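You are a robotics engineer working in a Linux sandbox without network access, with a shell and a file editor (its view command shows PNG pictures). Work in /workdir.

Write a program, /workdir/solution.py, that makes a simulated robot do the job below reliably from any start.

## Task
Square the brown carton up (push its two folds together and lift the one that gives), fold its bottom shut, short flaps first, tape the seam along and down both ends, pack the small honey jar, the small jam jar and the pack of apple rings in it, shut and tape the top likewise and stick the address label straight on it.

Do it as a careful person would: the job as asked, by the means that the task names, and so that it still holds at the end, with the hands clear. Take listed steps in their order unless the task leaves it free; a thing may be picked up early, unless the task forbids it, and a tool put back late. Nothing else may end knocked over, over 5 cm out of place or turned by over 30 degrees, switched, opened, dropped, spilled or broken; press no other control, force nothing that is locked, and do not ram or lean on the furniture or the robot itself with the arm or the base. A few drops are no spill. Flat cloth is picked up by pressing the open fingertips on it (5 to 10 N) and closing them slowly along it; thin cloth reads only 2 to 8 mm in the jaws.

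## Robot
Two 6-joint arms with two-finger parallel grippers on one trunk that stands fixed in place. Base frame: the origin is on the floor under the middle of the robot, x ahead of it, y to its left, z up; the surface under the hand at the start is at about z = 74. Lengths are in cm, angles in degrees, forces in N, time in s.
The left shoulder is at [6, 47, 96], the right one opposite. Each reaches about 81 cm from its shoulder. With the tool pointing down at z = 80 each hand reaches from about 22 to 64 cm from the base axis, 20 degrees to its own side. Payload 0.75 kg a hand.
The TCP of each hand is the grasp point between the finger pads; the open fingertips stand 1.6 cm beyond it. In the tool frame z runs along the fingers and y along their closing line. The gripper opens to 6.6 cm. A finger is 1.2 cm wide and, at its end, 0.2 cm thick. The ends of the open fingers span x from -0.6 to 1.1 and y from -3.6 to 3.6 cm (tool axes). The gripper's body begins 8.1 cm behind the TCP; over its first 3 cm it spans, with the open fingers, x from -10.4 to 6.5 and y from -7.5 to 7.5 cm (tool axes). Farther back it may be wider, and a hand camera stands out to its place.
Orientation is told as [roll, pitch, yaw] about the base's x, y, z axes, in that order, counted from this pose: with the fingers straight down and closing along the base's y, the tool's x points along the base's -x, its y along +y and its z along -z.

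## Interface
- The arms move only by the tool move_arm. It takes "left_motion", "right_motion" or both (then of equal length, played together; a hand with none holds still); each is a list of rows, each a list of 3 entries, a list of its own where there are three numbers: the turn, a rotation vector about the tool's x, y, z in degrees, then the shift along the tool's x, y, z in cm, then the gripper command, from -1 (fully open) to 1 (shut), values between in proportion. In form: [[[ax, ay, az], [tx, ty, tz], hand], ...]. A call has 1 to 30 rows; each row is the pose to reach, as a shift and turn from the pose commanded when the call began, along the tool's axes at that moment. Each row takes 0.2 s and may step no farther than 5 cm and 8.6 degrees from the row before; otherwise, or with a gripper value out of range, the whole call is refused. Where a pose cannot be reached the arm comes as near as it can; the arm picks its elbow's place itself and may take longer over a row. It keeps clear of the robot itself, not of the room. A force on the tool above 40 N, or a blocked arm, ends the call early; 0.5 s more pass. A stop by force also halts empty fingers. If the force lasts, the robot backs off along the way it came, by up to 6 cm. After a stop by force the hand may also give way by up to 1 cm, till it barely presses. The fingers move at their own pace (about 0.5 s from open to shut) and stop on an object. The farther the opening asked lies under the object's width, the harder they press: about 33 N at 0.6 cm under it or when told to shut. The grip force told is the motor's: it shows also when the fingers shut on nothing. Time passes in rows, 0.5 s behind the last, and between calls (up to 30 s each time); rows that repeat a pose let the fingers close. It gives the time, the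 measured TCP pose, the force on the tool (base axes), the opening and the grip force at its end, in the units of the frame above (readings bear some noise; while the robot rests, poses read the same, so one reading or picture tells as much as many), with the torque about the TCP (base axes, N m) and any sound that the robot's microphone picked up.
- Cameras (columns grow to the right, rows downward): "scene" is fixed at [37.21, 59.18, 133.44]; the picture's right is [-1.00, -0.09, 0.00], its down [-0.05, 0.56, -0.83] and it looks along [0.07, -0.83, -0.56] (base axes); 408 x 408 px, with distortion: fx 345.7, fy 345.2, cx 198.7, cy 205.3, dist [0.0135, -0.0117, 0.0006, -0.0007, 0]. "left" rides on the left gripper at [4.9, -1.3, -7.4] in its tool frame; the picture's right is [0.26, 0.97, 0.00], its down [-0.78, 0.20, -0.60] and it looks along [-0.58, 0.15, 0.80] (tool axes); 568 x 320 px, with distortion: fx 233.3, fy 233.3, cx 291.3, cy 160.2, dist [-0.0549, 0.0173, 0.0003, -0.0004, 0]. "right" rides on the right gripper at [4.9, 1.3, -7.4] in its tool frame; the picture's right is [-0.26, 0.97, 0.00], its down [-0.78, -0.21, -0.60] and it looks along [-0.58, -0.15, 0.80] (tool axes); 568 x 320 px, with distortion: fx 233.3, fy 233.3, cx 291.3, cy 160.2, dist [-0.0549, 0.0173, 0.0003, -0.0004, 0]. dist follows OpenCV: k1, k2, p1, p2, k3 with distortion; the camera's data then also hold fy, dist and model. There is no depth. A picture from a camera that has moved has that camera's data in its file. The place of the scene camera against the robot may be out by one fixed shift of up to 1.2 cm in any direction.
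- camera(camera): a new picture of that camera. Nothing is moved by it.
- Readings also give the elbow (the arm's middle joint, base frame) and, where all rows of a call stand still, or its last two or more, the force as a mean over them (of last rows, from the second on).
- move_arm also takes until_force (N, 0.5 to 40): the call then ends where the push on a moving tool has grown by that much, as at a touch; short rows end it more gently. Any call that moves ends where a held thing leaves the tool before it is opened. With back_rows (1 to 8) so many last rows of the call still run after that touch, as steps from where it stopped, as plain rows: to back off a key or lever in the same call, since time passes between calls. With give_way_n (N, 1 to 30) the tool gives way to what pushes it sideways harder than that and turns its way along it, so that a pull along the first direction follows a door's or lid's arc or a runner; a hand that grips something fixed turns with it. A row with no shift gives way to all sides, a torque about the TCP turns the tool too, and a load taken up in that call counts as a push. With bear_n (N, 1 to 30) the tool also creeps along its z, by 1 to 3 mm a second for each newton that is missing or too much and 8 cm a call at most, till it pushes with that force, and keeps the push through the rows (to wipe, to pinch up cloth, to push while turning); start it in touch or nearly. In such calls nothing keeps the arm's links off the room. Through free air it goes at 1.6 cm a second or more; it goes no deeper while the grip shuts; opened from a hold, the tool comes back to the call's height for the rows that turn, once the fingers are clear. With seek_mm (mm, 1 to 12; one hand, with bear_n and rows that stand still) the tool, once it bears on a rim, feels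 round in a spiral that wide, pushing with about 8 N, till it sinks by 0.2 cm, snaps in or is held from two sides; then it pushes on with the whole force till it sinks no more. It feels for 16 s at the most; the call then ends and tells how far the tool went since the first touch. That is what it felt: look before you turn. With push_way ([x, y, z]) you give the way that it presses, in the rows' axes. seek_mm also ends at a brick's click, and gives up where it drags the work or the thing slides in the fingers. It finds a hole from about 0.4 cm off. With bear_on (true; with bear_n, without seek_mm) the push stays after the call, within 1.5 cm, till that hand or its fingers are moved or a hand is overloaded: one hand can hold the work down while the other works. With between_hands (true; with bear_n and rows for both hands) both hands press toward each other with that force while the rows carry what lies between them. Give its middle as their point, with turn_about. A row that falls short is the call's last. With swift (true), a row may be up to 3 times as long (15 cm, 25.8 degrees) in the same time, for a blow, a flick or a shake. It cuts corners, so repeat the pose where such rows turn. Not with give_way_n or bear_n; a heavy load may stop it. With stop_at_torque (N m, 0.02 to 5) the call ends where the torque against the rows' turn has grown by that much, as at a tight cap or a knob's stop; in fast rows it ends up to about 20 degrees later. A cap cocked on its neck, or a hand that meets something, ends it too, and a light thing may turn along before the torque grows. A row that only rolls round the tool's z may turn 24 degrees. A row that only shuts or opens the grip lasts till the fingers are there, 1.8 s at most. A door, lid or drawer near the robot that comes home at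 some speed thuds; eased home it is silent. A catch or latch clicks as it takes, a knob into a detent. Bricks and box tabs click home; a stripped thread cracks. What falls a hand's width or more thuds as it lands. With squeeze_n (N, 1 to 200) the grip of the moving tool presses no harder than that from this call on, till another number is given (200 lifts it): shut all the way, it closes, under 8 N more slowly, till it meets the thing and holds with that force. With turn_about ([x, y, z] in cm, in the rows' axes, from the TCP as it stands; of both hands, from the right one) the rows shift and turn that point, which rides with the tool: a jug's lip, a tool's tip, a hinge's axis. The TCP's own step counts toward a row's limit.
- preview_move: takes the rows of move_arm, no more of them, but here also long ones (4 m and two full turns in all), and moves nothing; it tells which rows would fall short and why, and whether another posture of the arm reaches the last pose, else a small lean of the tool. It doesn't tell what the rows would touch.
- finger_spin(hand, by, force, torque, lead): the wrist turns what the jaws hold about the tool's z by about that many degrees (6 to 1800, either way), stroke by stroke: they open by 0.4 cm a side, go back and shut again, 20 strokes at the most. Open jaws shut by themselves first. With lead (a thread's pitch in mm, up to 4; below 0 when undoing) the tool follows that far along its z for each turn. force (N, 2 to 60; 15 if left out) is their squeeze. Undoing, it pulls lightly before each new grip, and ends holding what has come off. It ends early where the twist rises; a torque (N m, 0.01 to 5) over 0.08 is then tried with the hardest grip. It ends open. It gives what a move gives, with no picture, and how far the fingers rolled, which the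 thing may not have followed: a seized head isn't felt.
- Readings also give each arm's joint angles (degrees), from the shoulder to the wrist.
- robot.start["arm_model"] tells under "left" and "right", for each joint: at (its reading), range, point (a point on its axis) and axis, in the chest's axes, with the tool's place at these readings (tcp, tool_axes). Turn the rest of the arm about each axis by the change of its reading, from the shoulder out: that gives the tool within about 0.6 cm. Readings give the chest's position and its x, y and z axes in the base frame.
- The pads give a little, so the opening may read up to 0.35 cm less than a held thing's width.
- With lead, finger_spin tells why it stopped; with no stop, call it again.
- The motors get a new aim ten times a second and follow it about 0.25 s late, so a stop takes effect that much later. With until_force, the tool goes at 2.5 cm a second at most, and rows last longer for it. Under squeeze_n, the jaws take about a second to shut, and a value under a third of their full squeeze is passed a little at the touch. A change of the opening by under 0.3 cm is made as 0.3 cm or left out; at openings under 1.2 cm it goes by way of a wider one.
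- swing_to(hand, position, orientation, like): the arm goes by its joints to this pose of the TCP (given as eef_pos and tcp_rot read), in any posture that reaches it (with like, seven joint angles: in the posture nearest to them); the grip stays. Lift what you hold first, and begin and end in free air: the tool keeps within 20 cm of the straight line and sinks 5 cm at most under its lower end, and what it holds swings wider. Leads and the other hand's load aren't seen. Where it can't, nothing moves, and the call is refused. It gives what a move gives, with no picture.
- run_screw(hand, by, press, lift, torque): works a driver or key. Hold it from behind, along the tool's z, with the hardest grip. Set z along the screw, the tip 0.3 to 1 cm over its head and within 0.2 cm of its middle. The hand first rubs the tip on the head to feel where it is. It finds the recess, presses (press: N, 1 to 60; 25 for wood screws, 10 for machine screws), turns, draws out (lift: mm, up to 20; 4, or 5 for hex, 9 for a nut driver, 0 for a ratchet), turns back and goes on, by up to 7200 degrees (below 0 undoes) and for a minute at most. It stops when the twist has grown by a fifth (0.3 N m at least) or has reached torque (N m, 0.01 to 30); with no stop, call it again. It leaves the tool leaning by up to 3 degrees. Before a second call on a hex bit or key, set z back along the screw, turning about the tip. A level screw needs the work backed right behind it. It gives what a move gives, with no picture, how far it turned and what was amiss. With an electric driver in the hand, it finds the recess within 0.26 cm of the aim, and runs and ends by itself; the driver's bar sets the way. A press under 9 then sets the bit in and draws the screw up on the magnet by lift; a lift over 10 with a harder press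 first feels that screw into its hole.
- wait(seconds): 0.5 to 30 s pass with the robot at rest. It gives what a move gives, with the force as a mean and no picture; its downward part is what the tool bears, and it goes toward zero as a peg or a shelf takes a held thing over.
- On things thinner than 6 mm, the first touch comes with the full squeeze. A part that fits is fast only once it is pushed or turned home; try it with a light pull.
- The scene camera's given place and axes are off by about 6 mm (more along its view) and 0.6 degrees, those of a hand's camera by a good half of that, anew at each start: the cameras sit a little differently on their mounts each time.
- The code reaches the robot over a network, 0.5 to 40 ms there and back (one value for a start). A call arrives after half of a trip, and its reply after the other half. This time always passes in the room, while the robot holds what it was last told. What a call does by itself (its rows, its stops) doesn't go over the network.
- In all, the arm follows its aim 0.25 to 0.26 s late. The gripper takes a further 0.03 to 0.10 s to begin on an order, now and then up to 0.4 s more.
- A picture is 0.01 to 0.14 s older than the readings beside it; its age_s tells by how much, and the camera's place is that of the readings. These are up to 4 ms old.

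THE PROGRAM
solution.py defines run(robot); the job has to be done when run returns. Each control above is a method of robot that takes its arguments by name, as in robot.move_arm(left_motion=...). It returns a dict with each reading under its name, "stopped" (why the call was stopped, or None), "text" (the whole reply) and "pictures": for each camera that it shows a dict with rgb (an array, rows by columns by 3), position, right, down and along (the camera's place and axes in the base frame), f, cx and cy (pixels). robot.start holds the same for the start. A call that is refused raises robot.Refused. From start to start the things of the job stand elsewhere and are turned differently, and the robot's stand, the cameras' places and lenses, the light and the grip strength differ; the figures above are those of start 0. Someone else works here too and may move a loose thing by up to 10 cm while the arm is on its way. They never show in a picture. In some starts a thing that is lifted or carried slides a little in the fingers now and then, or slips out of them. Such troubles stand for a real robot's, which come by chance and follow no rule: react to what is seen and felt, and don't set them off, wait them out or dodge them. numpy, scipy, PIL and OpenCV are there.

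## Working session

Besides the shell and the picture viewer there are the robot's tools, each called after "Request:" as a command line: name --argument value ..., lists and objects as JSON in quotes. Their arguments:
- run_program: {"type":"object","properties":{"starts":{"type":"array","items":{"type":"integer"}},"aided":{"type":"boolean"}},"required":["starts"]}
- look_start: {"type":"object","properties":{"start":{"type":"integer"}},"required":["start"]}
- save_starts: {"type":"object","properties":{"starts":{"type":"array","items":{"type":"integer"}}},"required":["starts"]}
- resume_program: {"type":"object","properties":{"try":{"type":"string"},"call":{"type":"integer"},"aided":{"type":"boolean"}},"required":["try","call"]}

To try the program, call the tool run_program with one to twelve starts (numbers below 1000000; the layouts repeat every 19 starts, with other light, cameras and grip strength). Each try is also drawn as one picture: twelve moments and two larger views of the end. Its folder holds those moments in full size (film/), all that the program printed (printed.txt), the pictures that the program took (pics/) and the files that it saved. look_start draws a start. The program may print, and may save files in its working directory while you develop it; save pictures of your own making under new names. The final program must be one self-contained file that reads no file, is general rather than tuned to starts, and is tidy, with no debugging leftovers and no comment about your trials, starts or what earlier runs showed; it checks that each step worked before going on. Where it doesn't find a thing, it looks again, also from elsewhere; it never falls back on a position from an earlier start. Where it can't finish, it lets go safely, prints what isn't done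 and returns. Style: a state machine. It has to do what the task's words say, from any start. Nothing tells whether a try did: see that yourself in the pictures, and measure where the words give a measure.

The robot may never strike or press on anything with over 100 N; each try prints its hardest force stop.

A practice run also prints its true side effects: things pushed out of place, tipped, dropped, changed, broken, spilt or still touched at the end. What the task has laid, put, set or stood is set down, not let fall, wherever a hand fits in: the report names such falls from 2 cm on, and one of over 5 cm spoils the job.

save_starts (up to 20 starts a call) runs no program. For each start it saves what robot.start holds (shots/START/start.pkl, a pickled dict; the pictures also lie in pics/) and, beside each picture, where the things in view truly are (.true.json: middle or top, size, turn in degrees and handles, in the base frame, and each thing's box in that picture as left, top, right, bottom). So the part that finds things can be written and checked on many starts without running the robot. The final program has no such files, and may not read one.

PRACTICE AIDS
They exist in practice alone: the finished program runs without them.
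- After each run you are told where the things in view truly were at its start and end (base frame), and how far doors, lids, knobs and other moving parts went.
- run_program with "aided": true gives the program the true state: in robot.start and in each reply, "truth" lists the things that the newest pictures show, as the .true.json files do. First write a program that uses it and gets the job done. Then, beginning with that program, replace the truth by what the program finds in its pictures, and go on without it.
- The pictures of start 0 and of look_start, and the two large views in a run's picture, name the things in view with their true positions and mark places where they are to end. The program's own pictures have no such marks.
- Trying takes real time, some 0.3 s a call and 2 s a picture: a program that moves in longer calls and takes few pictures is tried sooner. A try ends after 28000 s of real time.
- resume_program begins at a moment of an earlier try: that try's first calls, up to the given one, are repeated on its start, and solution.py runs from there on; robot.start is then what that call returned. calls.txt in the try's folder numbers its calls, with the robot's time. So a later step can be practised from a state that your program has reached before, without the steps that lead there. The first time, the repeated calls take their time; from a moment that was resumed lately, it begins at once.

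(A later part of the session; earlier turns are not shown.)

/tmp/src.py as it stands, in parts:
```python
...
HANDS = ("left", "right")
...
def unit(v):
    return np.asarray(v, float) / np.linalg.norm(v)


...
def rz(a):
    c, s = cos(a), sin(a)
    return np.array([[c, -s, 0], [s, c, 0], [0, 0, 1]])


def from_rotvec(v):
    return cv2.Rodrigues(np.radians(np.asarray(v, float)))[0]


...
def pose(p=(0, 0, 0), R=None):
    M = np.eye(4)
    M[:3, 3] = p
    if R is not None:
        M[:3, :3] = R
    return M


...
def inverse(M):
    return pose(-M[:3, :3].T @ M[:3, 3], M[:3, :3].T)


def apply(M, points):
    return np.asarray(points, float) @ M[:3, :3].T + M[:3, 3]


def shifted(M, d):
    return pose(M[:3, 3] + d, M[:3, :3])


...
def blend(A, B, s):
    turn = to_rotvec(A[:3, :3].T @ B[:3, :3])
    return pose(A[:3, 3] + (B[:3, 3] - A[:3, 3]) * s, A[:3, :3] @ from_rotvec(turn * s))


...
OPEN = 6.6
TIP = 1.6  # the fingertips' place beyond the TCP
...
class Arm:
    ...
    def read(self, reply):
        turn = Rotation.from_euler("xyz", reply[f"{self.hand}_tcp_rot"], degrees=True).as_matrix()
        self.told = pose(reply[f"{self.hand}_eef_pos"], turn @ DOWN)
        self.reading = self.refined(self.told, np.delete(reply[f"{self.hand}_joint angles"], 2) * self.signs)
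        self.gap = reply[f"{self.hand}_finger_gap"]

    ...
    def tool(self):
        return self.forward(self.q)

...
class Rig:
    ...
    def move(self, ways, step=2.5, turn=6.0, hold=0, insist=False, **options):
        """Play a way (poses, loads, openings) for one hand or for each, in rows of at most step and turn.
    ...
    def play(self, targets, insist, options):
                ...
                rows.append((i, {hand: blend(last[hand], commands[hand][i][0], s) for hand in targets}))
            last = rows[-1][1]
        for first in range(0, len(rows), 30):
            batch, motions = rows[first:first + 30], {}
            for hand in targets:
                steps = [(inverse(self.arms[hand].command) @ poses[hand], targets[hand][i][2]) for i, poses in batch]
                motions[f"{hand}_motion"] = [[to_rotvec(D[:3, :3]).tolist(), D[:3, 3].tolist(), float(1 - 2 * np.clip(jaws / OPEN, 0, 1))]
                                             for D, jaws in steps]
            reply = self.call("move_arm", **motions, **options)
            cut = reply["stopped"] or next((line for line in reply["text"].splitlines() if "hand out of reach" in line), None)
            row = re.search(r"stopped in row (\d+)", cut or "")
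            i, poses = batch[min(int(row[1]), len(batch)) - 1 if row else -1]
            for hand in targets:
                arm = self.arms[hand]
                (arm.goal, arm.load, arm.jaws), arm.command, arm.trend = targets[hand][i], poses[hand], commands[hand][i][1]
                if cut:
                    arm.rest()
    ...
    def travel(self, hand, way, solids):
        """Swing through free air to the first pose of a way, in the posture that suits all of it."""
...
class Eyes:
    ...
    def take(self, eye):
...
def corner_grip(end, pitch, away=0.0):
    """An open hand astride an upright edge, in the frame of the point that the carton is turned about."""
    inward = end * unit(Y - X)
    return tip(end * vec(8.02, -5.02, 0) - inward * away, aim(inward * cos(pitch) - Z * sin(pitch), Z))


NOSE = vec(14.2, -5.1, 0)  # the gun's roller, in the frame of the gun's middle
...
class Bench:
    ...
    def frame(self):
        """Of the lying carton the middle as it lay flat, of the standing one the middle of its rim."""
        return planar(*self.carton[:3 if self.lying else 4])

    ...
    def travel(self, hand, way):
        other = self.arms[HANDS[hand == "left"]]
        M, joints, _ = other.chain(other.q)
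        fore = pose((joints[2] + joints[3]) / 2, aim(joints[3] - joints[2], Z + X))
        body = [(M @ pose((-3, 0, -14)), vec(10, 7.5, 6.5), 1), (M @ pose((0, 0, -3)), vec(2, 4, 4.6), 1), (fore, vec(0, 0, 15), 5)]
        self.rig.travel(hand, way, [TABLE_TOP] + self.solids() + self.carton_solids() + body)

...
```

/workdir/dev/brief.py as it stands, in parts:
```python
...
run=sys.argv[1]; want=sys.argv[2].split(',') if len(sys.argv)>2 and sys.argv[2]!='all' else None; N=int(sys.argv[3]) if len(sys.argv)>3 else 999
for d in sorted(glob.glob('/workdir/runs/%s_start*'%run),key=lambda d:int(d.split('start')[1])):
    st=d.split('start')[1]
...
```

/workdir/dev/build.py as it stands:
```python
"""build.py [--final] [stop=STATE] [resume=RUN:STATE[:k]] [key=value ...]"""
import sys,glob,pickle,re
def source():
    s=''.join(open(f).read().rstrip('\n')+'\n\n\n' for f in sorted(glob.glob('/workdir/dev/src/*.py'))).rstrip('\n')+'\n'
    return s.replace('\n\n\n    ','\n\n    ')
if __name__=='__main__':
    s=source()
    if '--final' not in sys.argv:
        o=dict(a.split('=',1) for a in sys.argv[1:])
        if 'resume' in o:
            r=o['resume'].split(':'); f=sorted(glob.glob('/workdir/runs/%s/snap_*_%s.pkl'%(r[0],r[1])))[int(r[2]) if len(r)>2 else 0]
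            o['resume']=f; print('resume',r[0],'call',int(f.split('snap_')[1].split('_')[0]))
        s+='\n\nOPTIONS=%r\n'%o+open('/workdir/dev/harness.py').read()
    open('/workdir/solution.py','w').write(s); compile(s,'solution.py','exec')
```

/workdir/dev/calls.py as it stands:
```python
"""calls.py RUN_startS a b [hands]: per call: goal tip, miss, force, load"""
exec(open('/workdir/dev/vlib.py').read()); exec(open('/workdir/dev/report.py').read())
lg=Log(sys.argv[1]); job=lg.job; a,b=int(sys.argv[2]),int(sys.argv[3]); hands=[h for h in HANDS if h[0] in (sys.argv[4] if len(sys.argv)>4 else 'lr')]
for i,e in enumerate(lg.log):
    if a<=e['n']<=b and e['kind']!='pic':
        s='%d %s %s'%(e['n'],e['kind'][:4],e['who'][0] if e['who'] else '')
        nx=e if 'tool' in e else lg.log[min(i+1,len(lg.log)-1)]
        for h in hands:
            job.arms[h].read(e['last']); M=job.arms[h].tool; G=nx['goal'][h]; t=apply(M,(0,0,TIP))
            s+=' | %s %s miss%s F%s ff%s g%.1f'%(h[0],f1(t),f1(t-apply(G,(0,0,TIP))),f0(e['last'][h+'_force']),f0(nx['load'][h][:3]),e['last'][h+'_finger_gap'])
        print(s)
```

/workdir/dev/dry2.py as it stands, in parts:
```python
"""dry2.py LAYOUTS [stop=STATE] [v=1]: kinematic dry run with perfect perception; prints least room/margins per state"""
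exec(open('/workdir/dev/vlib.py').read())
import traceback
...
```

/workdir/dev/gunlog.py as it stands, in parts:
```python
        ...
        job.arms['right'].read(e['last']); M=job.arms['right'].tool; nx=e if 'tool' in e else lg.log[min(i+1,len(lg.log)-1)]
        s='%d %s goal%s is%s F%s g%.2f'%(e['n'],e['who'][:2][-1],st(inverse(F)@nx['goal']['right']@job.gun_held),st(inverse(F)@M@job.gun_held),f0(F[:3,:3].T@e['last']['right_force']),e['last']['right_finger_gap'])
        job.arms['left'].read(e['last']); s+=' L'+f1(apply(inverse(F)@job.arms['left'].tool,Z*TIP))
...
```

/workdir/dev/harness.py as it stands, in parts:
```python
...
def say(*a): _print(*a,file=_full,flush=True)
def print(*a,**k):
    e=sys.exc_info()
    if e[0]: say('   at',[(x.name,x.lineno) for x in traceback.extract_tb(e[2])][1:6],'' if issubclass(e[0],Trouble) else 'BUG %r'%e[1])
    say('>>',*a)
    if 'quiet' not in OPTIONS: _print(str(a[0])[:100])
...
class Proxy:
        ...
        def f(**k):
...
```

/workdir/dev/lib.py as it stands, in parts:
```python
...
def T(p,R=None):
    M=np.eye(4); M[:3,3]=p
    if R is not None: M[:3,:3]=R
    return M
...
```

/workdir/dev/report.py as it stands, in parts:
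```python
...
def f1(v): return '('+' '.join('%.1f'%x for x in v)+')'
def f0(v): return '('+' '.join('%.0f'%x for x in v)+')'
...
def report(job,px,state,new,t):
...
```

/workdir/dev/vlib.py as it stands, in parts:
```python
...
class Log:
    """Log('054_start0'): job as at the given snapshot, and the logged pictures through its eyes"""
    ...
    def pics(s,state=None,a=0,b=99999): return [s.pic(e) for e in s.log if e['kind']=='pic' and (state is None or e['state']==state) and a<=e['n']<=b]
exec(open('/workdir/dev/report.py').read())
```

View /workdir/view/a.png

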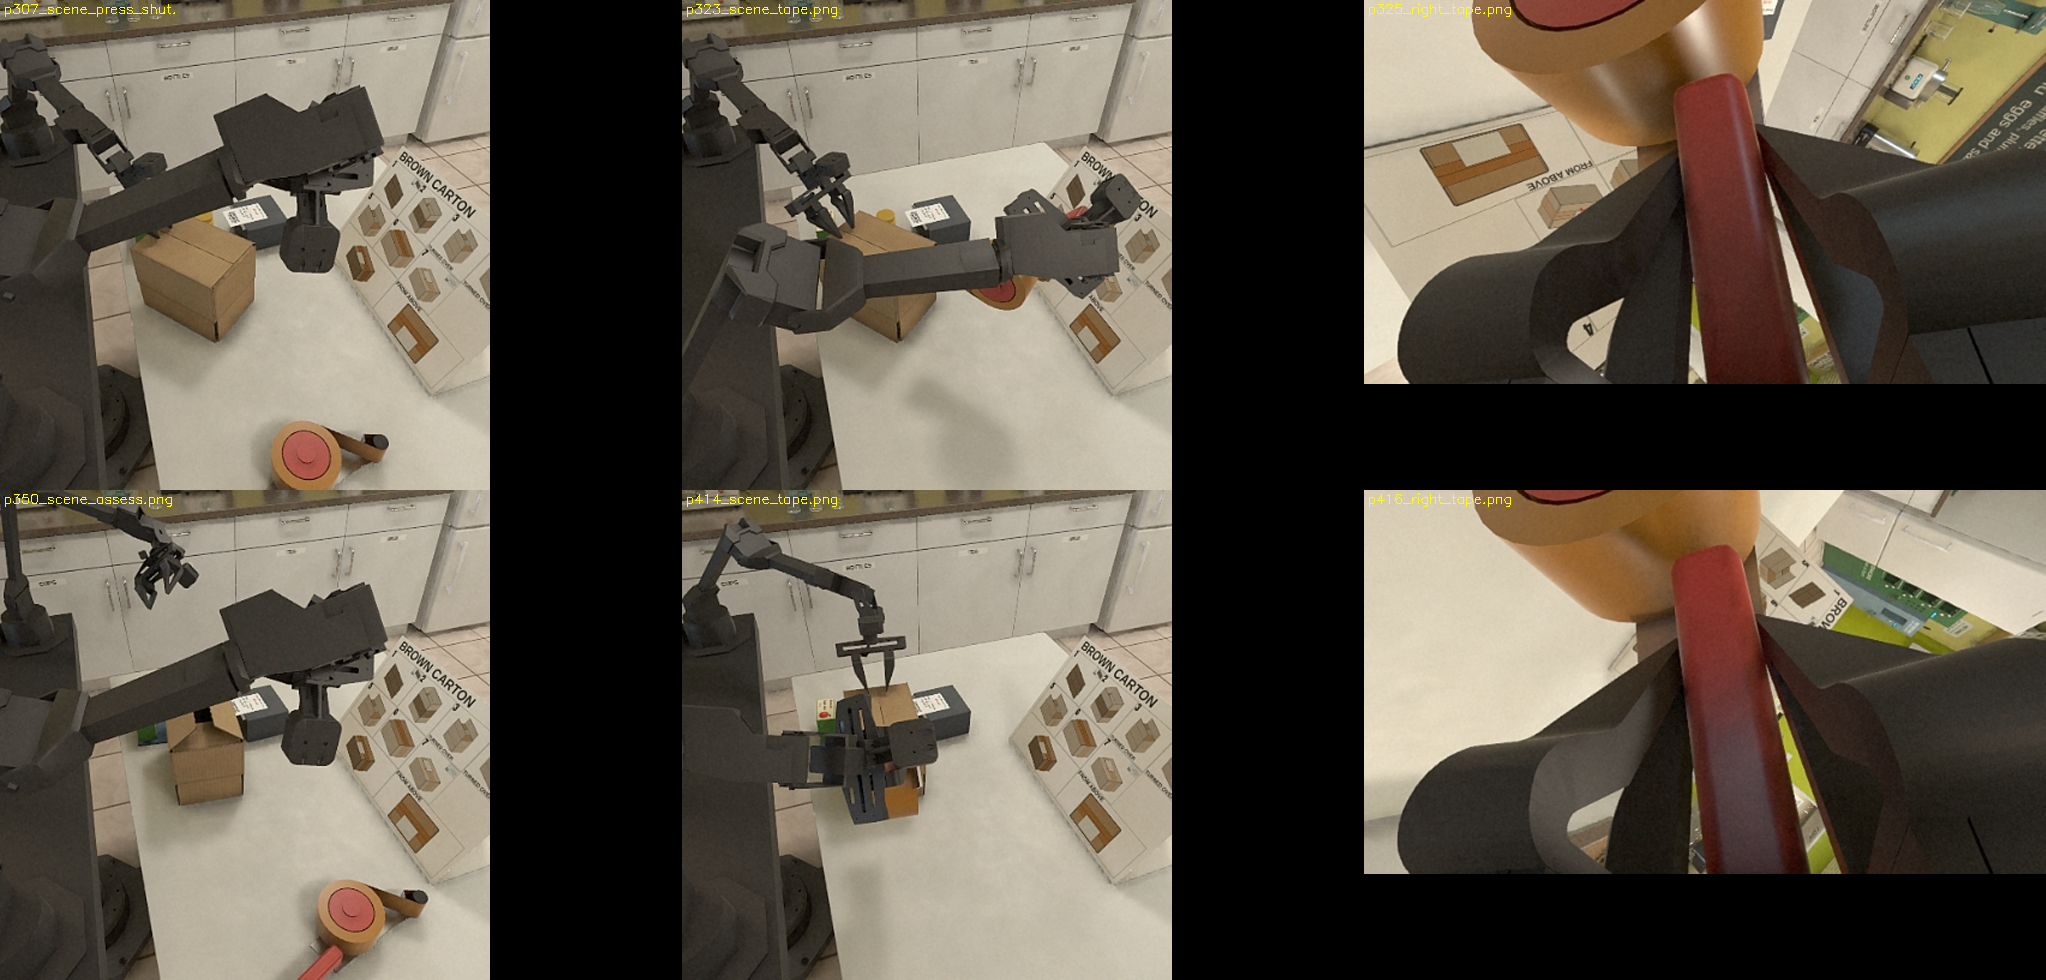

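```bash
cd /workdir && cat > dev/strokes.py <<'EOF'
"""strokes.py RUN...: per tape stroke: grip force, gaps, roller"""
exec(open('/workdir/dev/vlib.py').read()); exec(open('/workdir/dev/report.py').read())
import glob
for d in sorted(sum((glob.glob('/workdir/runs/%s_start*'%r) for r in sys.argv[1:]),[])):
    run=d.split('/')[-1]
    for k,sn in enumerate(sorted(glob.glob(d+'/snap_*_tape.pkl'),key=lambda f:int(f.split('snap_')[1][:4]))):
        if sn.endswith('check_tape.pkl'): continue
        n=int(sn.split('snap_')[1][:4]); k=[s for s in sorted(glob.glob(d+'/snap_*_tape.pkl')) if not s.endswith('check_tape.pkl')].index(sn)
        try: lg=Log(run,'tape',k)
        except Exception as ex: print(run,k,ex); continue
        job=lg.job; F=job.frame; es=[]
        for e in lg.log:
            if e['n']>n:
                if e['state']!='tape': break
                if e['kind']=='move_arm': es.append(e)
        if len(es)<4: continue
        job.arms['right'].read(es[2]['last']); M=job.arms['right'].tool; nx=es[2]
        d3=apply(inverse(F)@M@job.gun_held,NOSE)-apply(inverse(F)@nx['goal']['right']@job.gun_held,NOSE)
        print(run[:3],run[9:],n,'F%.0f'%es[1]['last']['right_finger_force'],f1(d3),' '.join('%.0f'%(10*(e['last']['right_finger_gap']-2.18)) for e in es))
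EOF
python3 dev/strokes.py 076 074 2>&1 | tail -60
```

```text
074 20 294 F32 (-0.1 -0.1 -0.9) -0 -0 -0 -0 -0 -0 -0 -0 -0 -0 -0 -0 -0 -0 -0 -0 -0 -0 -0 -0 -0 -0 -0 -0 -0
074 20 611 F33 (-0.1 -0.1 -0.9) -0 -0 -0 -0 -0 -0 -0 -0 -0 -0 -0 -0 -0 -0 -0 -0 -0 -0 -0 -0 -0 -0 -0 -0 -0
074 21 330 F27 (-0.0 -0.1 -1.0) -0 -0 -0 -0 -0 -0 -0 -0 -0 -0 -0 -0 -0 0 0 0 0 0 0 0 0 0 0 0 0
074 21 624 F28 (-0.1 -0.2 -1.0) -0 -0 -0 -0 -0 -0 -0 -0 -0 -0 -0 -0 -0 0 0 0 0 0 0 0 0 0 0 0 0
074 24 317 F32 (-0.2 -0.3 -1.2) 0 0 0 0 0 0 0 0 0 0 0 0 0 0 0 0 0 0 0 0 0 0 0 0 0
074 26 287 F28 (-0.2 -0.1 -0.7) -0 -0 -0 -0 -0 -0 -0 -0 -0 -0 -0 -0 -0 0 0 0 0 0 0 0 0 0 0 0 0
074 26 622 F28 (-0.2 -0.2 -0.9) -0 -0 -0 -0 -0 -0 -0 -0 -0 -0 -0 -0 -0 0 0 0 0 0 0 0 0 0 0 0 0
074 27 312 F32 (-0.4 -0.1 -0.9) -0 -0 -0 -0 -0 -0 -0 -0 -0 -0 -0 -0 -0 -0 -0 -0 -0 0 0 0 0 0 0 0 -0
074 27 657 F33 (-0.3 -0.3 -1.0) -0 -0 -0 -0 -0 -0 -0 -0 -0 -0 -0 -0 -0 -0 0 -0 -0 -0 -0 -0 -0 -0 -0 -0 -0
074 28 391 F32 (-0.1 -0.1 -0.9) -0 -0 -0 -0 -0 -0 -0 -0 -0 -0 -0 -0 -0 -0 -0 0 0 0 0 0 0 0 0 0 -0
074 28 710 F31 (-0.2 -0.3 -1.1) -0 -0 -0 -0 -0 -0 -0 -0 -0 -0 -0 -0 -0 -0 -0 -0 -0 -0 0 0 0 0 0 0 0
074 29 371 F32 (-0.1 -0.2 -0.9) -0 -0 -0 -0 -0 -0 -0 -0 -0 -0 -0 -0 -0 0 0 0 0 0 0 0 0 0 0 0 0
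074 29 710 F32 (-0.2 -0.2 -0.9) -0 -0 -0 -0 -0 -0 -0 -0 -0 -0 -0 -0 -0 0 0 -0 -0 -0 0 0 1 1 0 0 -0
074 31 350 F31 (-0.1 -0.1 -1.0) -0 -0 -0 -0 -0 -0 -0 -0 -0 -0 -0 -0 -0 -0 -0 0 0 0 0 0 0 0 0 0 0
074 31 738 F31 (-0.1 -0.2 -1.1) -0 -0 -0 -0 -0 -0 -0 -0 -0 -0 -0 -0 -0 -0 -0 0 0 0 0 0 0 0 0 0 0
074 33 329 F32 (-0.3 -0.1 -1.0) -0 -0 -0 -0 -0 -0 -0 -0 -0 -0 -0 -0 -0 -0 -0 -0 -0 -0 -0 -0 -0 -0 -0 -0 -0
074 33 709 F32 (-0.2 -0.2 -0.8) -0 -0 -0 -0 -0 -0 -0 -0 -0 -0 -0 -0 -0 -0 -0 -0 -0 -0 -0 -0 -0 -0 -0 -0 -0
074 34 296 F21 (-0.2 -0.2 -1.0) -0 -0 -0 -0 -0 -0 -0 -0 -0 -0 -0 -0 -0 0 0 0 1 1 1 1 1 1 1 1 1
074 34 627 F21 (-0.3 -0.2 -0.9) -0 -0 -0 0 0 -0 -0 -0 -0 -0 -0 -0 -0 0 0 0 0 0 0 0 0 0 0 0 0
074 37 301 F26 (-0.3 -0.0 -1.0) -0 -0 -0 -0 -0 -0 -0 -0 -0 -0 -0 -0 -0 0 0 0 0 0 0 0 0 0 0 0 -0
074 37 644 F26 (-0.3 -0.4 -0.9) -0 -0 -0 -0 -0 -0 -0 -0 -0 -0 -0 -0 -0 0 0 0 0 0 0 0 0 0 0 0 -0
074 51 352 F32 (-0.3 -0.1 -0.9) -0 -0 -0 -0 -0 -0 -0 -0 -0 -0 -0 -0 -0 0 0 0 0 0 0 0 0 0 0 0 0
074 51 689 F32 (-0.3 -0.2 -0.9) -0 -0 -0 -0 -0 -0 -0 -0 -0 -0 -0 -0 -0 0 0 0 0 0 0 0 0 0 0 0 0
076 200 317 F28 (-0.3 -0.2 -0.7) -0 -0 -0 -0 -0 -0 -0 -0 -0 -0 -0 -0 -0 0 0 0 0
076 200 684 F27 (-0.3 -0.3 -0.7) -0 -0 -0 -0 -0 -0 -0 -0 -0 -0 -0 -0 -0 0 0 0 0
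076 201 352 F32 (-0.1 -0.2 -0.9) 0 0 0 0 0 0 0 0 0 0 0 0 0 0 0 0 0
076 201 890 F32 (0.0 -0.2 -0.9) 0 0 0 0 0 0 0 0 0 0 0 0 0 0 0 0 0
076 201 965 F32 (0.1 -0.2 -0.9) 0 0 0 0 0 0 0 0 0 0 0 0 0 0 0 0 0
076 202 354 F32 (-0.2 -0.2 -0.9) -0 -0 -0 -0 -0 -0 -0 -0 -0 -0 -0 -0 -0 -0 0 0 -0
076 202 685 F32 (-0.1 -0.2 -1.0) -0 -0 -0 -0 -0 -0 -0 -0 -0 -0 -0 -0 -0 -0 0 0 0
076 203 332 F22 (-0.4 -0.1 -1.0) 0 0 0 0 0 0 0 0 0 0 0 0 0 0 0 0 0
076 203 688 F21 (-0.5 -0.2 -0.9) 0 0 0 0 0 0 0 0 0 0 0 0 0 0 0 0 0
076 204 384 F22 (-0.2 -0.3 -1.1) 0 0 0 0 0 0 0 0 0 0 0 0 0 0 1 1 1
076 204 753 F21 (-0.3 -0.2 -0.7) 0 0 0 0 0 0 0 0 0 0 0 0 0 0 0 0 0
076 205 317 F33 (-0.3 -0.2 -0.9) -0 -0 -0 -0 -0 -0 -0 -0 -0 -0 -0 -0 -0 -0 0 0 0
076 205 648 F33 (-0.3 -0.2 -1.0) -0 -0 -0 -0 -0 -0 -0 -0 -0 -0 -0 -0 -0 -0 0 0 0
076 206 332 F30 (-0.3 -0.2 -1.1) 0 0 0 0 0 0 0 0 0 0 0 0 0 0 0 0 0
076 206 647 F30 (-0.2 -0.3 -1.0) 0 0 0 0 0 0 0 0 0 0 0 0 0 0 0 0 0
076 207 353 F32 (-0.0 -0.2 -1.2) -0 -0 -0 -0 -0 -0 -0 -0 -0 -0 -0 -0 -0 0 0 0 0
076 207 682 F33 (-0.1 -0.3 -1.0) -0 -0 -0 -0 -0 -0 -0 -0 -0 -0 -0 -0 -0 0 0 0 0
076 208 299 F28 (-0.3 -0.1 -1.0) -0 -0 -0 -0 -0 -0 -0 -0 -0 -0 -0 -0 -0 -0 0 0 0
076 208 628 F29 (-0.3 -0.3 -1.1) -0 -0 -0 -0 -0 -0 -0 -0 -0 -0 -0 -0 -0 -0 0 0 0
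076 209 292 F30 (-0.1 -0.2 -0.9) 0 0 0 0 0 0 0 0 0 0 0 0 0 0 0 0 0
076 209 617 F31 (-0.1 -0.1 -1.0) 0 0 0 0 0 0 0 0 0 0 0 0 0 0 0 0 0
076 210 407 F22 (-0.4 -0.1 -0.9) -0 -0 -0 -0 -0 -0 -0 -0 -0 -0 -0 -0 -0 0 1 1 0
076 210 719 F22 (-0.4 -0.2 -1.0) -0 -0 -0 -0 -0 -0 -0 -0 -0 -0 -0 -0 -0 0 0 0 0
076 211 321 F25 (-0.9 -0.2 -1.1) 0 0 7 6 6 6 6 3 6 1 0
```

```bash
cd /workdir; grep -n "" runs/076_start201/full.txt | sed -n 32,125p | sed -e 's/; the commanded pose.*//' | cut -c1-120 | grep -v "   at \["
```

```text
32:372 14m tape>return_gun ..r.r...rrrr....rrrr.rr..r.rr..s.
33:385 15m return_gun>assess
34:390 15m assess>check_tape true(39.5 -18.1 -54.5)(90 90 90 90 90)
35:     moved 393 red tape gun (56 -41 101) (47 -35 77) 17.0 0
36:398 15m check_tape>assess (64 70 66 61 56 65 67 63 63 67 62 63 47 54)
37:403 15m assess>turn_over true(39.5 -18.1 -54.5)(90 90 90 90 90)
38:  !! 410 turn_over:1950 row 9 (left hand): the arm was blocked (hand on something outside)
39:  !! 411 turn_over:1950 row 5 (left hand): the arm was blocked (hand on something outside)
40:  !! 412 turn_over:1950 row 5 (left hand): the arm was blocked (hand on something outside)
41:  !! 413 turn_over:1950 row 5 (left hand): the arm was blocked (hand on something outside)
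42:  !! 417 turn_over:1953 row 23 (right hand):  at 61 N
43:  !! 418 turn_over:1953 row 3 (right hand):  at 50 N
44:  !! 419 turn_over:1953 row 3 (right hand):  at 52 N
45:  !! 420 turn_over:1953 row 3 (right hand):  at 48 N
46:  !! 421 turn_over:1953 row 2 (right hand):  at 59 N
47:  !! 422 turn_over:1953 row 2 (right hand):  at 48 N
49:>> turn_over: the move is cut short again and again
50:422 16m turn_over>recover cf55/42(0.1 0.0 0.0 -0.0)
51:427 16m recover>assess
52:     moved 428 brown carton (34 -22 86) (36 -23 86) -53.0 90
53:432 16m assess>turn_over true(41.1 -18.5 -52.9)(90 90 90 90 90)
54:  !! 439 turn_over:1950 row 10 (left hand): the arm was blocked (hand on something outside)
55:  !! 440 turn_over:1950 row 5 (left hand): the arm was blocked (hand on something outside)
56:  !! 441 turn_over:1950 row 7 (left hand): the arm was blocked (hand on something outside)
57:  !! 442 turn_over:1950 row 8 (left hand): the arm was blocked (hand on something outside)
58:  !! 446 turn_over:1953 row 24 (right hand):  at 56 N
59:  !! 447 turn_over:1953 row 3 (right hand):  at 69 N
60:  !! 448 turn_over:1953 row 3 (right hand):  at 60 N
61:  !! 449 turn_over:1953 row 2 (right hand):  at 58 N
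62:  !! 450 turn_over:1953 row 2 (right hand):  at 48 N
63:  !! 451 turn_over:1953 row 2 (right hand):  at 61 N
65:>> turn_over: the move is cut short again and again
66:451 17m turn_over>recover cf51/57(0.0 -0.0 -0.4 -0.0)
67:456 17m recover>assess
68:461 17m assess>turn_over true(41.5 -18.8 -48.6)(90 90 90 90 90)
69:  !! 467 turn_over:1949 row 7 (left hand):  at 40 N
70:  !! 469 turn_over:1950 row 7 (left hand): the arm was blocked (hand on something outside)
71:  !! 470 turn_over:1950 row 5 (left hand): the arm was blocked (hand on something outside)
72:  !! 471 turn_over:1950 row 5 (left hand): the arm was blocked (hand on something outside)
73:  !! 472 turn_over:1950 row 6 (left hand): the arm was blocked (hand on something outside)
74:  !! 476 turn_over:1953 row 24 (right hand):  at 52 N
75:  !! 477 turn_over:1953 row 3 (right hand):  at 51 N
76:  !! 478 turn_over:1953 row 3 (right hand):  at 48 N
77:  !! 479 turn_over:1953 row 2 (right hand):  at 58 N
78:  !! 480 turn_over:1953 row 2 (right hand):  at 48 N
79:  !! 481 turn_over:1953 row 2 (right hand):  at 49 N
81:>> turn_over: the move is cut short again and again
82:481 18m turn_over>recover
83:486 18m recover>assess
84:     moved 487 brown carton (36 -24 86) (38 -24 86) -39.0 90
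85:491 18m assess>turn_over true(42.0 -18.8 -38.6)(90 90 90 90 90)
87:>> turn_over: the carton is not as it should be
88:494 18m turn_over>recover cf44/60(-0.2 -0.4 5.3 -0.1)
89:498 18m recover>assess
90:503 19m assess>turn_over true(42.0 -18.8 -38.6)(90 90 90 90 90)
91:  !! 510 turn_over:1950 row 9 (left hand): the arm was blocked (hand on something outside)
92:  !! 511 turn_over:1950 row 5 (left hand): the arm was blocked (hand on something outside)
93:  !! 512 turn_over:1950 row 5 (left hand): the arm was blocked (hand on something outside)
94:  !! 516 turn_over:1953 row 24 (right hand):  at 57 N
95:  !! 517 turn_over:1953 row 3 (right hand):  at 70 N
96:  !! 518 turn_over:1953 row 3 (right hand):  at 48 N
97:  !! 519 turn_over:1953 row 2 (right hand):  at 66 N
98:  !! 520 turn_over:1953 row 2 (right hand):  at 53 N
99:  !! 521 turn_over:1953 row 2 (right hand):  at 71 N
101:>> turn_over: the move is cut short again and again
102:521 19m turn_over>recover cf44/61(-0.2 -0.4 5.0 -0.1)
103:526 20m recover>assess
104:531 20m assess>take_stock LOST tape true(42.0 -18.3 -33.7)(90 90 90 90 90)
105:549 20m take_stock>assess
106:554 20m assess>turn_over true(42.0 -18.3 -33.7)(90 90 90 90 90)
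107:  !! 561 turn_over:1950 row 10 (left hand): the arm was blocked (hand on something outside)
108:  !! 562 turn_over:1950 row 5 (left hand): the arm was blocked (hand on something outside)
109:  !! 563 turn_over:1950 row 5 (left hand): the arm was blocked (hand on something outside)
110:  !! 567 turn_over:1953 row 24 (right hand):  at 56 N
111:  !! 568 turn_over:1953 row 3 (right hand):  at 58 N
112:  !! 569 turn_over:1953 row 3 (right hand):  at 50 N
113:  !! 570 turn_over:1953 row 2 (right hand):  at 53 N
114:  !! 571 turn_over:1953 row 2 (right hand):  at 48 N
115:  !! 572 turn_over:1953 row 2 (right hand):  at 49 N
117:>> turn_over: the move is cut short again and again
118:572 21m turn_over>recover cf36/13(-0.1 0.0 -0.1 -0.1)
119:577 21m recover>assess
120:582 21m assess>turn_over true(42.8 -18.0 -30.9)(91 90 90 90 90)
121:  !! 589 turn_over:1950 row 9 (left hand): the arm was blocked (hand on something outside)
122:  !! 590 turn_over:1950 row 6 (left hand): the arm was blocked (hand on something outside)
123:  !! 591 turn_over:1950 row 5 (left hand): the arm was blocked (hand on something outside)
124:  !! 595 turn_over:1953 row 24 (right hand):  at 54 N
125:  !! 596 turn_over:1953 row 3 (right hand):  at 49 N
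```

```bash
cd /workdir && python3 dev/calls.py 076_start201 404 418; cat > dev/flipq.py <<'EOF'
"""flipq.py RUN_startS [k]: joints and forces in turn_over"""
exec(open('/workdir/dev/vlib.py').read()); exec(open('/workdir/dev/report.py').read())
lg=Log(sys.argv[1],'turn_over',int(sys.argv[2]) if len(sys.argv)>2 else 0); job=lg.job; n=lg.snap['n']; S=job.frame@pose(-6*Z); D=S@pose(R=rz(-45))
for i,e in enumerate(lg.log):
    if e['n']>n and e['state']!='turn_over' or e['n']>n+int(sys.argv[3] if len(sys.argv)>3 else 14): break
    if e['n']>n and e['kind']=='move_arm':
        s='%d %s'%(e['n'],e['who'][-1][-4:]); nx=e if 'tool' in e else lg.log[i+1]
        for h in HANDS:
            a=job.arms[h]; a.read(e['last']); t=apply(inverse(D)@a.tool,Z*TIP); g=apply(inverse(D)@nx['goal'][h],Z*TIP)
            s+=' | %s miss%s F%s q%s g%.1f'%(f1(t),f1(t-g),f0(D[:3,:3].T@e['last'][h+'_force']),f0(a.q),a.gap)
        print(s)
EOF
python3 dev/flipq.py 076_start201; echo; python3 dev/flipq.py 076_start207; echo; python3 dev/flipq.py 076_start208
```

```text
404 swin travel:1128 | l (39.4 -4.3 93.9) miss(-0.2 0.5 -0.9) F(-7 8 -1) ff(0 0 0) g6.6 | r (40.0 -40.3 117.9) miss(0.0 -0.0 -0.5) F(-5 1 -4) ff(0 0 0) g6.6
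405 swin travel:1128 | l (39.5 -4.4 93.8) miss(-0.2 0.4 -1.0) F(-7 8 0) ff(0 0 0) g6.6 | r (39.3 -31.7 93.9) miss(-0.1 -0.2 -0.9) F(7 -1 -0) ff(0 0 0) g6.6
407 move turn_over:1946 | l (39.5 -4.7 84.5) miss(-0.1 0.0 -0.3) F(3 -2 2) ff(0 0 0) g6.6 | r (39.3 -31.5 84.7) miss(-0.0 -0.0 -0.1) F(1 -1 3) ff(0 0 0) g6.6
408 move turn_over:1947 | l (39.3 -7.9 84.2) miss(0.3 0.8 -0.5) F(-10 18 4) ff(0 0 0) g6.6 | r (40.4 -28.3 84.7) miss(0.4 -0.8 -0.1) F(-6 -10 4) ff(0 0 0) g6.6
409 move carry:1939 | l (39.4 -8.1 84.3) miss(0.5 0.6 -0.5) F(-12 33 4) ff(-0 -12 0) g6.6 | r (40.7 -28.4 84.7) miss(0.6 -0.8 -0.1) F(-4 -23 -0) ff(0 12 0) g6.6
410 move carry:1939 | l (38.3 -7.9 84.5) miss(0.0 0.0 0.0) F(-7 8 1) ff(0 0 0) g6.6 | r (40.2 -27.1 90.5) miss(0.0 0.0 0.0) F(-1 -1 -0) ff(0 0 0) g6.6
411 move carry:1939 | l (38.2 -7.8 85.1) miss(0.0 0.0 0.0) F(-4 7 -0) ff(0 0 0) g6.6 | r (40.6 -26.8 91.7) miss(0.0 0.0 0.0) F(4 -0 -1) ff(0 0 0) g6.6
412 move carry:1939 | l (37.9 -7.7 85.8) miss(0.0 0.0 0.0) F(-4 5 -0) ff(0 0 0) g6.6 | r (40.7 -26.5 92.7) miss(0.0 0.0 0.0) F(3 0 -0) ff(0 0 0) g6.6
413 move carry:1939 | l (37.7 -7.5 87.3) miss(0.0 0.0 0.0) F(-4 4 -1) ff(0 0 0) g6.6 | r (41.2 -26.3 93.5) miss(0.0 0.0 0.0) F(6 -0 -3) ff(0 0 0) g6.6
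414 move carry:1939 | l (36.5 -6.6 99.5) miss(-0.4 -0.8 1.5) F(7 -7 -3) ff(2 -12 0) g6.6 | r (40.3 -23.2 98.7) miss(-0.8 1.0 0.7) F(-6 -1 2) ff(-2 12 0) g6.6
415 move carry:1939 | l (39.6 -7.0 98.9) miss(-1.5 -1.2 1.2) F(-1 1 -4) ff(-2 -12 0) g6.6 | r (36.5 -23.5 99.1) miss(-0.4 0.7 0.9) F(1 0 3) ff(2 12 -0) g6.6
416 move carry:1939 | l (39.7 -7.0 99.2) miss(-1.5 -1.2 1.2) F(-0 -1 -4) ff(-2 -12 0) g6.6 | r (36.4 -23.5 99.0) miss(-0.4 0.8 1.0) F(2 0 2) ff(2 12 -0) g6.6
417 move carry:1939 | l (39.7 -8.8 91.1) miss(0.0 0.0 0.0) F(3 -5 2) ff(0 0 0) g6.6 | r (37.4 -24.5 91.5) miss(0.0 0.0 0.0) F(-2 0 2) ff(0 0 0) g6.6
418 move carry:1939 | l (38.9 -8.9 88.6) miss(0.0 0.0 0.0) F(3 -4 -3) ff(0 0 0) g6.6 | r (38.0 -24.3 91.2) miss(0.0 0.0 0.0) F(2 -0 2) ff(0 0 0) g6.6
407 1946 | (-13.2 -2.2 -0.3) miss(0.0 -0.1 -0.3) F(1 3 2) q(-46 44 72 -48 47 -97) g6.6 | (13.2 2.1 -0.1) miss(0.0 -0.0 -0.1) F(1 1 3) q(2 13 128 62 49 55) g6.6
408 1947 | (-10.0 -1.9 -0.5) miss(-0.8 0.2 -0.5) F(-16 -13 4) q(-49 48 64 -45 48 -104) g6.6 | (9.9 2.7 -0.1) miss(0.7 0.5 -0.1) F(11 -4 4) q(8 14 126 65 45 58) g6.6
409 1949 | (-9.9 -1.8 -0.5) miss(-0.7 0.4 -0.5) F(-31 -17 4) q(-49 49 63 -45 48 -105) g6.6 | (9.9 2.9 -0.1) miss(0.7 0.8 -0.1) F(23 -0 -0) q(8 15 125 64 45 59) g6.6
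410 1950 | (-9.8 -2.9 -0.3) miss(0.0 0.0 0.0) F(-6 -8 1) q(-48 47 69 -58 47 -94) g6.6 | (8.7 2.2 5.8) miss(0.0 0.0 0.0) F(1 -0 -0) q(5 10 125 69 56 57) g6.6
411 1950 | (-10.0 -3.0 0.3) miss(0.0 0.0 0.0) F(-6 -5 -0) q(-47 46 73 -65 45 -88) g6.6 | (8.3 2.6 6.9) miss(0.0 0.0 0.0) F(-0 4 -1) q(4 10 125 73 59 54) g6.6
412 1950 | (-10.0 -3.4 1.0) miss(0.0 0.0 0.0) F(-5 -5 -0) q(-47 45 77 -72 44 -81) g6.6 | (8.0 2.6 7.9) miss(0.0 0.0 0.0) F(-0 3 -0) q(4 11 124 75 62 52) g6.6
413 1950 | (-10.2 -3.6 2.5) miss(0.0 0.0 0.0) F(-3 -5 -1) q(-46 43 81 -81 45 -73) g6.6 | (7.8 3.1 8.8) miss(0.0 0.0 0.0) F(-1 6 -3) q(3 12 123 79 66 49) g6.6
414 1950 | (-10.9 -4.9 14.7) miss(0.8 -0.3 1.5) F(6 8 -3) q(-46 33 97 -124 57 -38) g6.6 | (4.9 1.7 14.0) miss(-0.8 -0.9 0.7) F(2 -6 2) q(4 21 119 92 89 38) g6.6
415 1951 | (-11.0 -1.8 14.2) miss(1.5 -1.2 1.2) F(-0 -1 -4) q(-44 38 88 -118 58 129) g6.6 | (5.8 -2.0 14.3) miss(-0.7 -0.6 0.9) F(-0 1 3) q(4 16 128 92 89 -139) g6.6
416 1951 | (-11.0 -1.7 14.4) miss(1.5 -1.2 1.2) F(1 0 -4) q(-44 37 88 -118 58 135) g6.6 | (5.8 -2.1 14.2) miss(-0.7 -0.6 1.0) F(-0 2 2) q(4 16 129 93 89 -146) g6.6
417 1953 | (-9.2 -1.4 6.4) miss(0.0 0.0 0.0) F(5 4 2) q(-51 37 78 -59 31 78) g6.6 | (6.6 -1.0 6.7) miss(0.0 0.0 0.0) F(-0 -2 2) q(9 10 124 67 62 -127) g6.6

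407 1946 | (-13.1 -2.1 -0.2) miss(0.1 0.0 -0.2) F(1 1 3) q(-48 40 80 -50 39 -100) g6.6 | (13.2 2.1 0.1) miss(-0.1 -0.0 0.1) F(1 1 4) q(3 18 120 57 53 56) g6.6
408 1947 | (-9.9 -1.7 -0.4) miss(-0.6 0.4 -0.4) F(-17 -10 4) q(-50 44 71 -44 40 -109) g6.6 | (10.1 2.7 -0.1) miss(0.9 0.6 -0.1) F(12 -6 5) q(8 19 119 60 50 59) g6.6
409 1949 | (-9.7 -1.6 -0.4) miss(-0.5 0.5 -0.4) F(-24 -5 6) q(-50 45 70 -45 40 -108) g6.6 | (10.1 2.9 -0.1) miss(0.9 0.7 -0.1) F(25 2 2) q(8 19 119 59 50 59) g6.6
410 1950 | (-9.9 -2.8 -0.2) miss(0.0 0.0 0.0) F(-5 -4 -0) q(-49 43 78 -62 39 -93) g6.6 | (8.8 1.9 6.0) miss(0.0 0.0 0.0) F(1 -2 -0) q(6 15 119 66 61 57) g6.6
411 1950 | (-10.0 -2.7 0.9) miss(0.0 0.0 0.0) F(-4 -5 0) q(-48 42 80 -71 38 -85) g6.6 | (8.6 2.1 7.2) miss(0.0 0.0 0.0) F(0 -1 -1) q(5 15 119 70 64 53) g6.6
412 1950 | (-10.2 -3.1 3.4) miss(0.0 0.0 0.0) F(-5 -5 -0) q(-47 39 87 -89 40 -68) g6.6 | (8.3 2.0 9.0) miss(0.0 0.0 0.0) F(1 -4 -1) q(3 16 120 76 70 48) g6.6
413 1950 | (-11.0 -3.7 14.2) miss(0.2 0.2 0.9) F(-15 -3 1) q(-46 33 97 -123 56 -39) g6.6 | (7.4 2.1 14.0) miss(0.4 0.7 0.7) F(17 7 3) q(1 21 120 92 88 38) g6.6
414 1951 | (-11.6 1.2 14.3) miss(-0.2 0.9 1.2) F(-16 2 -4) q(-41 38 88 -118 57 128) g6.6 | (7.1 -2.7 14.0) miss(-0.1 0.2 0.6) F(14 -0 1) q(3 16 130 92 88 -140) g6.6
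415 1951 | (-11.6 1.1 14.5) miss(-0.2 0.8 1.2) F(-15 1 -4) q(-41 37 88 -118 57 134) g6.6 | (7.2 -2.7 13.8) miss(-0.1 0.2 0.5) F(14 -1 2) q(3 16 130 92 88 -147) g6.6
416 1953 | (-7.4 -1.7 -1.1) miss(0.0 1.3 1.5) F(-24 -7 2) q(-55 44 74 -39 25 54) g6.6 | (11.9 -2.3 -2.1) miss(0.5 0.8 0.6) F(16 3 3) q(6 19 124 55 55 -135) g6.6
417 1954 | (-7.4 -1.7 -3.8) miss(0.1 1.3 1.3) F(-16 1 5) q(-55 47 74 -43 23 59) g6.6 | (11.9 -2.3 -4.7) miss(0.5 0.8 0.4) F(18 1 2) q(7 24 124 58 52 -139) g6.6

354 1946 | (-13.2 -2.3 -0.4) miss(0.0 -0.2 -0.4) F(1 3 3) q(-46 41 77 -50 42 -98) g6.6 | (13.1 2.2 -0.0) miss(-0.2 0.0 -0.0) F(1 2 3) q(2 16 124 59 52 54) g6.6
355 1947 | (-9.9 -1.8 -0.6) miss(-0.7 0.3 -0.6) F(-16 -11 4) q(-49 46 68 -45 43 -107) g6.6 | (9.9 2.6 -0.1) miss(0.7 0.5 -0.1) F(11 -6 4) q(8 17 122 61 48 58) g6.6
356 1949 | (-9.8 -1.7 -0.6) miss(-0.6 0.4 -0.6) F(-28 -13 4) q(-49 47 67 -44 44 -107) g6.6 | (9.9 2.6 -0.1) miss(0.7 0.5 -0.1) F(20 3 1) q(8 17 122 62 49 58) g6.6
357 1950 | (-11.2 -4.0 11.4) miss(0.1 0.0 -0.7) F(-6 4 -4) q(-45 34 96 -117 53 -44) g6.6 | (6.9 2.0 12.2) miss(0.2 0.3 0.1) F(13 -1 3) q(1 20 121 88 84 39) g6.6
358 1950 | (-11.5 -4.4 12.6) miss(0.1 -0.1 -0.7) F(-3 4 -4) q(-45 34 98 -123 57 -39) g6.6 | (6.3 1.8 13.3) miss(0.1 0.1 0.0) F(11 -1 3) q(2 22 121 92 89 38) g6.6
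359 1951 | (-12.2 0.0 12.1) miss(-0.1 0.2 -0.9) F(-12 0 -5) q(-41 39 89 -118 58 129) g6.6 | (6.6 -2.5 13.2) miss(-0.1 -0.0 -0.3) F(12 -1 2) q(2 16 130 92 88 -140) g6.6
360 1951 | (-12.2 0.2 12.6) miss(-0.1 0.3 -0.7) F(-11 1 -5) q(-41 38 89 -117 58 135) g6.6 | (6.6 -2.5 13.1) miss(-0.1 0.0 -0.2) F(12 0 2) q(2 16 130 92 88 -147) g6.6
361 1953 | (-10.5 -1.2 -3.1) miss(-0.3 0.3 -0.4) F(-21 -10 2) q(-51 44 78 -46 26 64) g6.6 | (8.8 -0.7 -2.6) miss(0.0 -0.0 0.0) F(13 2 3) q(10 22 120 56 55 -132) g6.6
362 1954 | (-10.2 -0.9 -3.7) miss(-0.0 0.7 1.4) F(-26 -5 17) q(-51 45 78 -50 25 69) g6.6 | (9.0 -0.5 -4.3) miss(0.3 0.2 0.8) F(25 -5 25) q(9 25 120 58 54 -135) g6.6
363 1955 | (-10.4 -0.9 -4.5) miss(-0.2 0.6 0.6) F(0 4 3) q(-51 46 78 -51 24 70) g6.6 | (9.1 -0.5 -5.1) miss(0.3 0.2 0.0) F(2 1 3) q(9 26 120 59 53 -136) g6.6
364 1956 | (-15.1 -3.0 8.7) miss(-0.1 -0.2 -0.6) F(-2 -2 -5) q(-49 26 86 -36 36 54) g6.6 | (13.6 0.6 9.3) miss(0.0 -0.1 -0.0) F(-1 1 -4) q(2 7 113 44 73 -117) g6.6
```

```bash
cd /workdir && cat dev/build.py; cat dev/x_over.py | head -30; ls runs/076_start201/snap_*turn_over*; cat dev/ed.py
```

```text
"""build.py [--final] [stop=STATE] [resume=RUN:STATE[:k]] [key=value ...]"""
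import sys,glob,pickle,re
def source():
    s=''.join(open(f).read().rstrip('\n')+'\n\n\n' for f in sorted(glob.glob('/workdir/dev/src/*.py'))).rstrip('\n')+'\n'
    return s.replace('\n\n\n    ','\n\n    ')
if __name__=='__main__':
    s=source()
    if '--final' not in sys.argv:
        o=dict(a.split('=',1) for a in sys.argv[1:])
        if 'resume' in o:
            r=o['resume'].split(':'); f=sorted(glob.glob('/workdir/runs/%s/snap_*_%s.pkl'%(r[0],r[1])))[int(r[2]) if len(r)>2 else 0]
            o['resume']=f; print('resume',r[0],'call',int(f.split('snap_')[1].split('_')[0]))
        s+='\n\nOPTIONS=%r\n'%o+open('/workdir/dev/harness.py').read()
    open('/workdir/solution.py','w').write(s); compile(s,'solution.py','exec')
def experiment(job,px):
    s=job
    def see(tag):
        p=s.eyes.take('scene'); B,th=L.box_truth(px); F=inverse(s.frame)
        say(tag,'true u %.1f corner %.0f'%(apply(F,B[:3,3])[0],th),'rtip',apply(F@s.arms['right'].tool,Z*TIP),'ltip',apply(F@s.arms['left'].tool,Z*TIP))
    C, M = s.arms["right"].goal @ inverse(fold_lift(85)), s.arms["left"].goal
    u = C[:3, 0]; see('start')
    s.rig.go("right", C @ fold_lift(88), -3 * u - 8 * Z, step=0.5, insist=True); see('88')
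    s.rig.go("left", [backed(M, 3)], 0, insist=True); see('left3')
    s.rig.go("left", [shifted(backed(M, 4), 12 * Z), shifted(backed(M, 8), 22 * Z)], 0, insist=True); see('leftgone')
    for c in (96,105,120,132,139):
        s.rig.go("right", [C @ fold_lift(c)], -2 * u - 8 * Z, step=0.5, insist=True); see(c)
runs/076_start201/snap_0403_turn_over.pkl
runs/076_start201/snap_0432_turn_over.pkl
runs/076_start201/snap_0461_turn_over.pkl
runs/076_start201/snap_0491_turn_over.pkl
runs/076_start201/snap_0503_turn_over.pkl
runs/076_start201/snap_0554_turn_over.pkl
runs/076_start201/snap_0582_turn_over.pkl
runs/076_start201/snap_0610_turn_over.pkl
def sub(f,a,b):
    import glob
    p=glob.glob('/workdir/dev/src/'+f+'*')[0]; s=open(p).read(); assert s.count(a)==1,(f,a[:60],s.count(a)); open(p,'w').write(s.replace(a,b))
def method(f,name,new):
    """replace a method/function by name"""
    import glob,re
    p=glob.glob('/workdir/dev/src/'+f+'*')[0]; s=open(p).read()
    m=re.search(r'^( *)def %s\(.*?(?=\n\n+(?:\1(?:def |@|# -)|[A-Za-z#@])|\Z)'%name,s,re.S|re.M); assert m,name
    open(p,'w').write(s[:m.start()]+new.strip('\n')+s[m.end():])
```

```bash
cd /workdir && cat > dev/x_flip.py <<'EOF'
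def experiment(job,px):
    s=job; start=s.frame@pose(-6*Z); ends=dict(zip(HANDS,(-1,1))); D=start@pose(R=rz(-45))
    call=s.rig.call
    def loud(control,**k):
        r=call(control,**k)
        if control=='move_arm':
            t=''
            for h in HANDS:
                a=s.arms[h]; t+=' | %s p%.0f F%s q%s'%(f1(apply(inverse(D)@a.tool,Z*TIP)),np.degrees(np.arcsin(-a.tool[2,2])),f0(D[:3,:3].T@r[h+'_force']),f0(a.q))
            say(px.n,len(k.get('left_motion',[])),t)
            if r['stopped']: say('TEXT',r['text'][:900])
        return r
    s.rig.call=loud
    def carton(x, y, yaw, z, roll): return pose((x, y, z), rz(yaw) @ from_rotvec(unit(X - Y) * roll))
    def carry(stages, **options):
        s.rig.move({hand: ([B @ corner_grip(end, pitch) for B, pitch in stages], [-12 * end * B[:3, :3] @ unit((10.35, -7.35, 0)) for B, _ in stages], None)
                    for hand, end in ends.items()}, **options)
    aloft = [(carton(39, -15, -45, 98, roll), 0) for roll in range(0, 181, 30)]
    for hand, end in ends.items():
        s.travel(hand, [shifted(start @ corner_grip(end, 47, 4), 10 * Z), start @ corner_grip(end, 47)] + [B @ corner_grip(end, 0) for B, _ in aloft[::3]])
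    s.rig.move({hand: (start @ corner_grip(end, 47, 4), 0, OPEN) for hand, end in ends.items()})
    s.rig.move({hand: (start @ corner_grip(end, 47), 0, OPEN) for hand, end in ends.items()}, step=1)
    carry([(start, 47)], hold=1,insist=True)
    s.eyes.take('scene'); s.eyes.take('left')
    A=shifted(start,5*Z)
    path=[(blend(start,A,t),47-7*t) for t in np.linspace(0,1,6)[1:]]+[(blend(A,aloft[0][0],t),40-40*t) for t in np.linspace(0,1,30)[1:]]
    say('SINGLE')
    for i,st in enumerate(path[:12]):
        try: carry([st],step=1.1,turn=1.5)
        except Trouble as e: say('trouble',e); break
        if i in(4,8): s.eyes.take('scene')
    s.eyes.take('scene'); s.eyes.take('left')
EOF
python3 dev/build.py resume=076_start201:turn_over exp=dev/x_flip.py
```

```text
resume 076_start201 call 403
```

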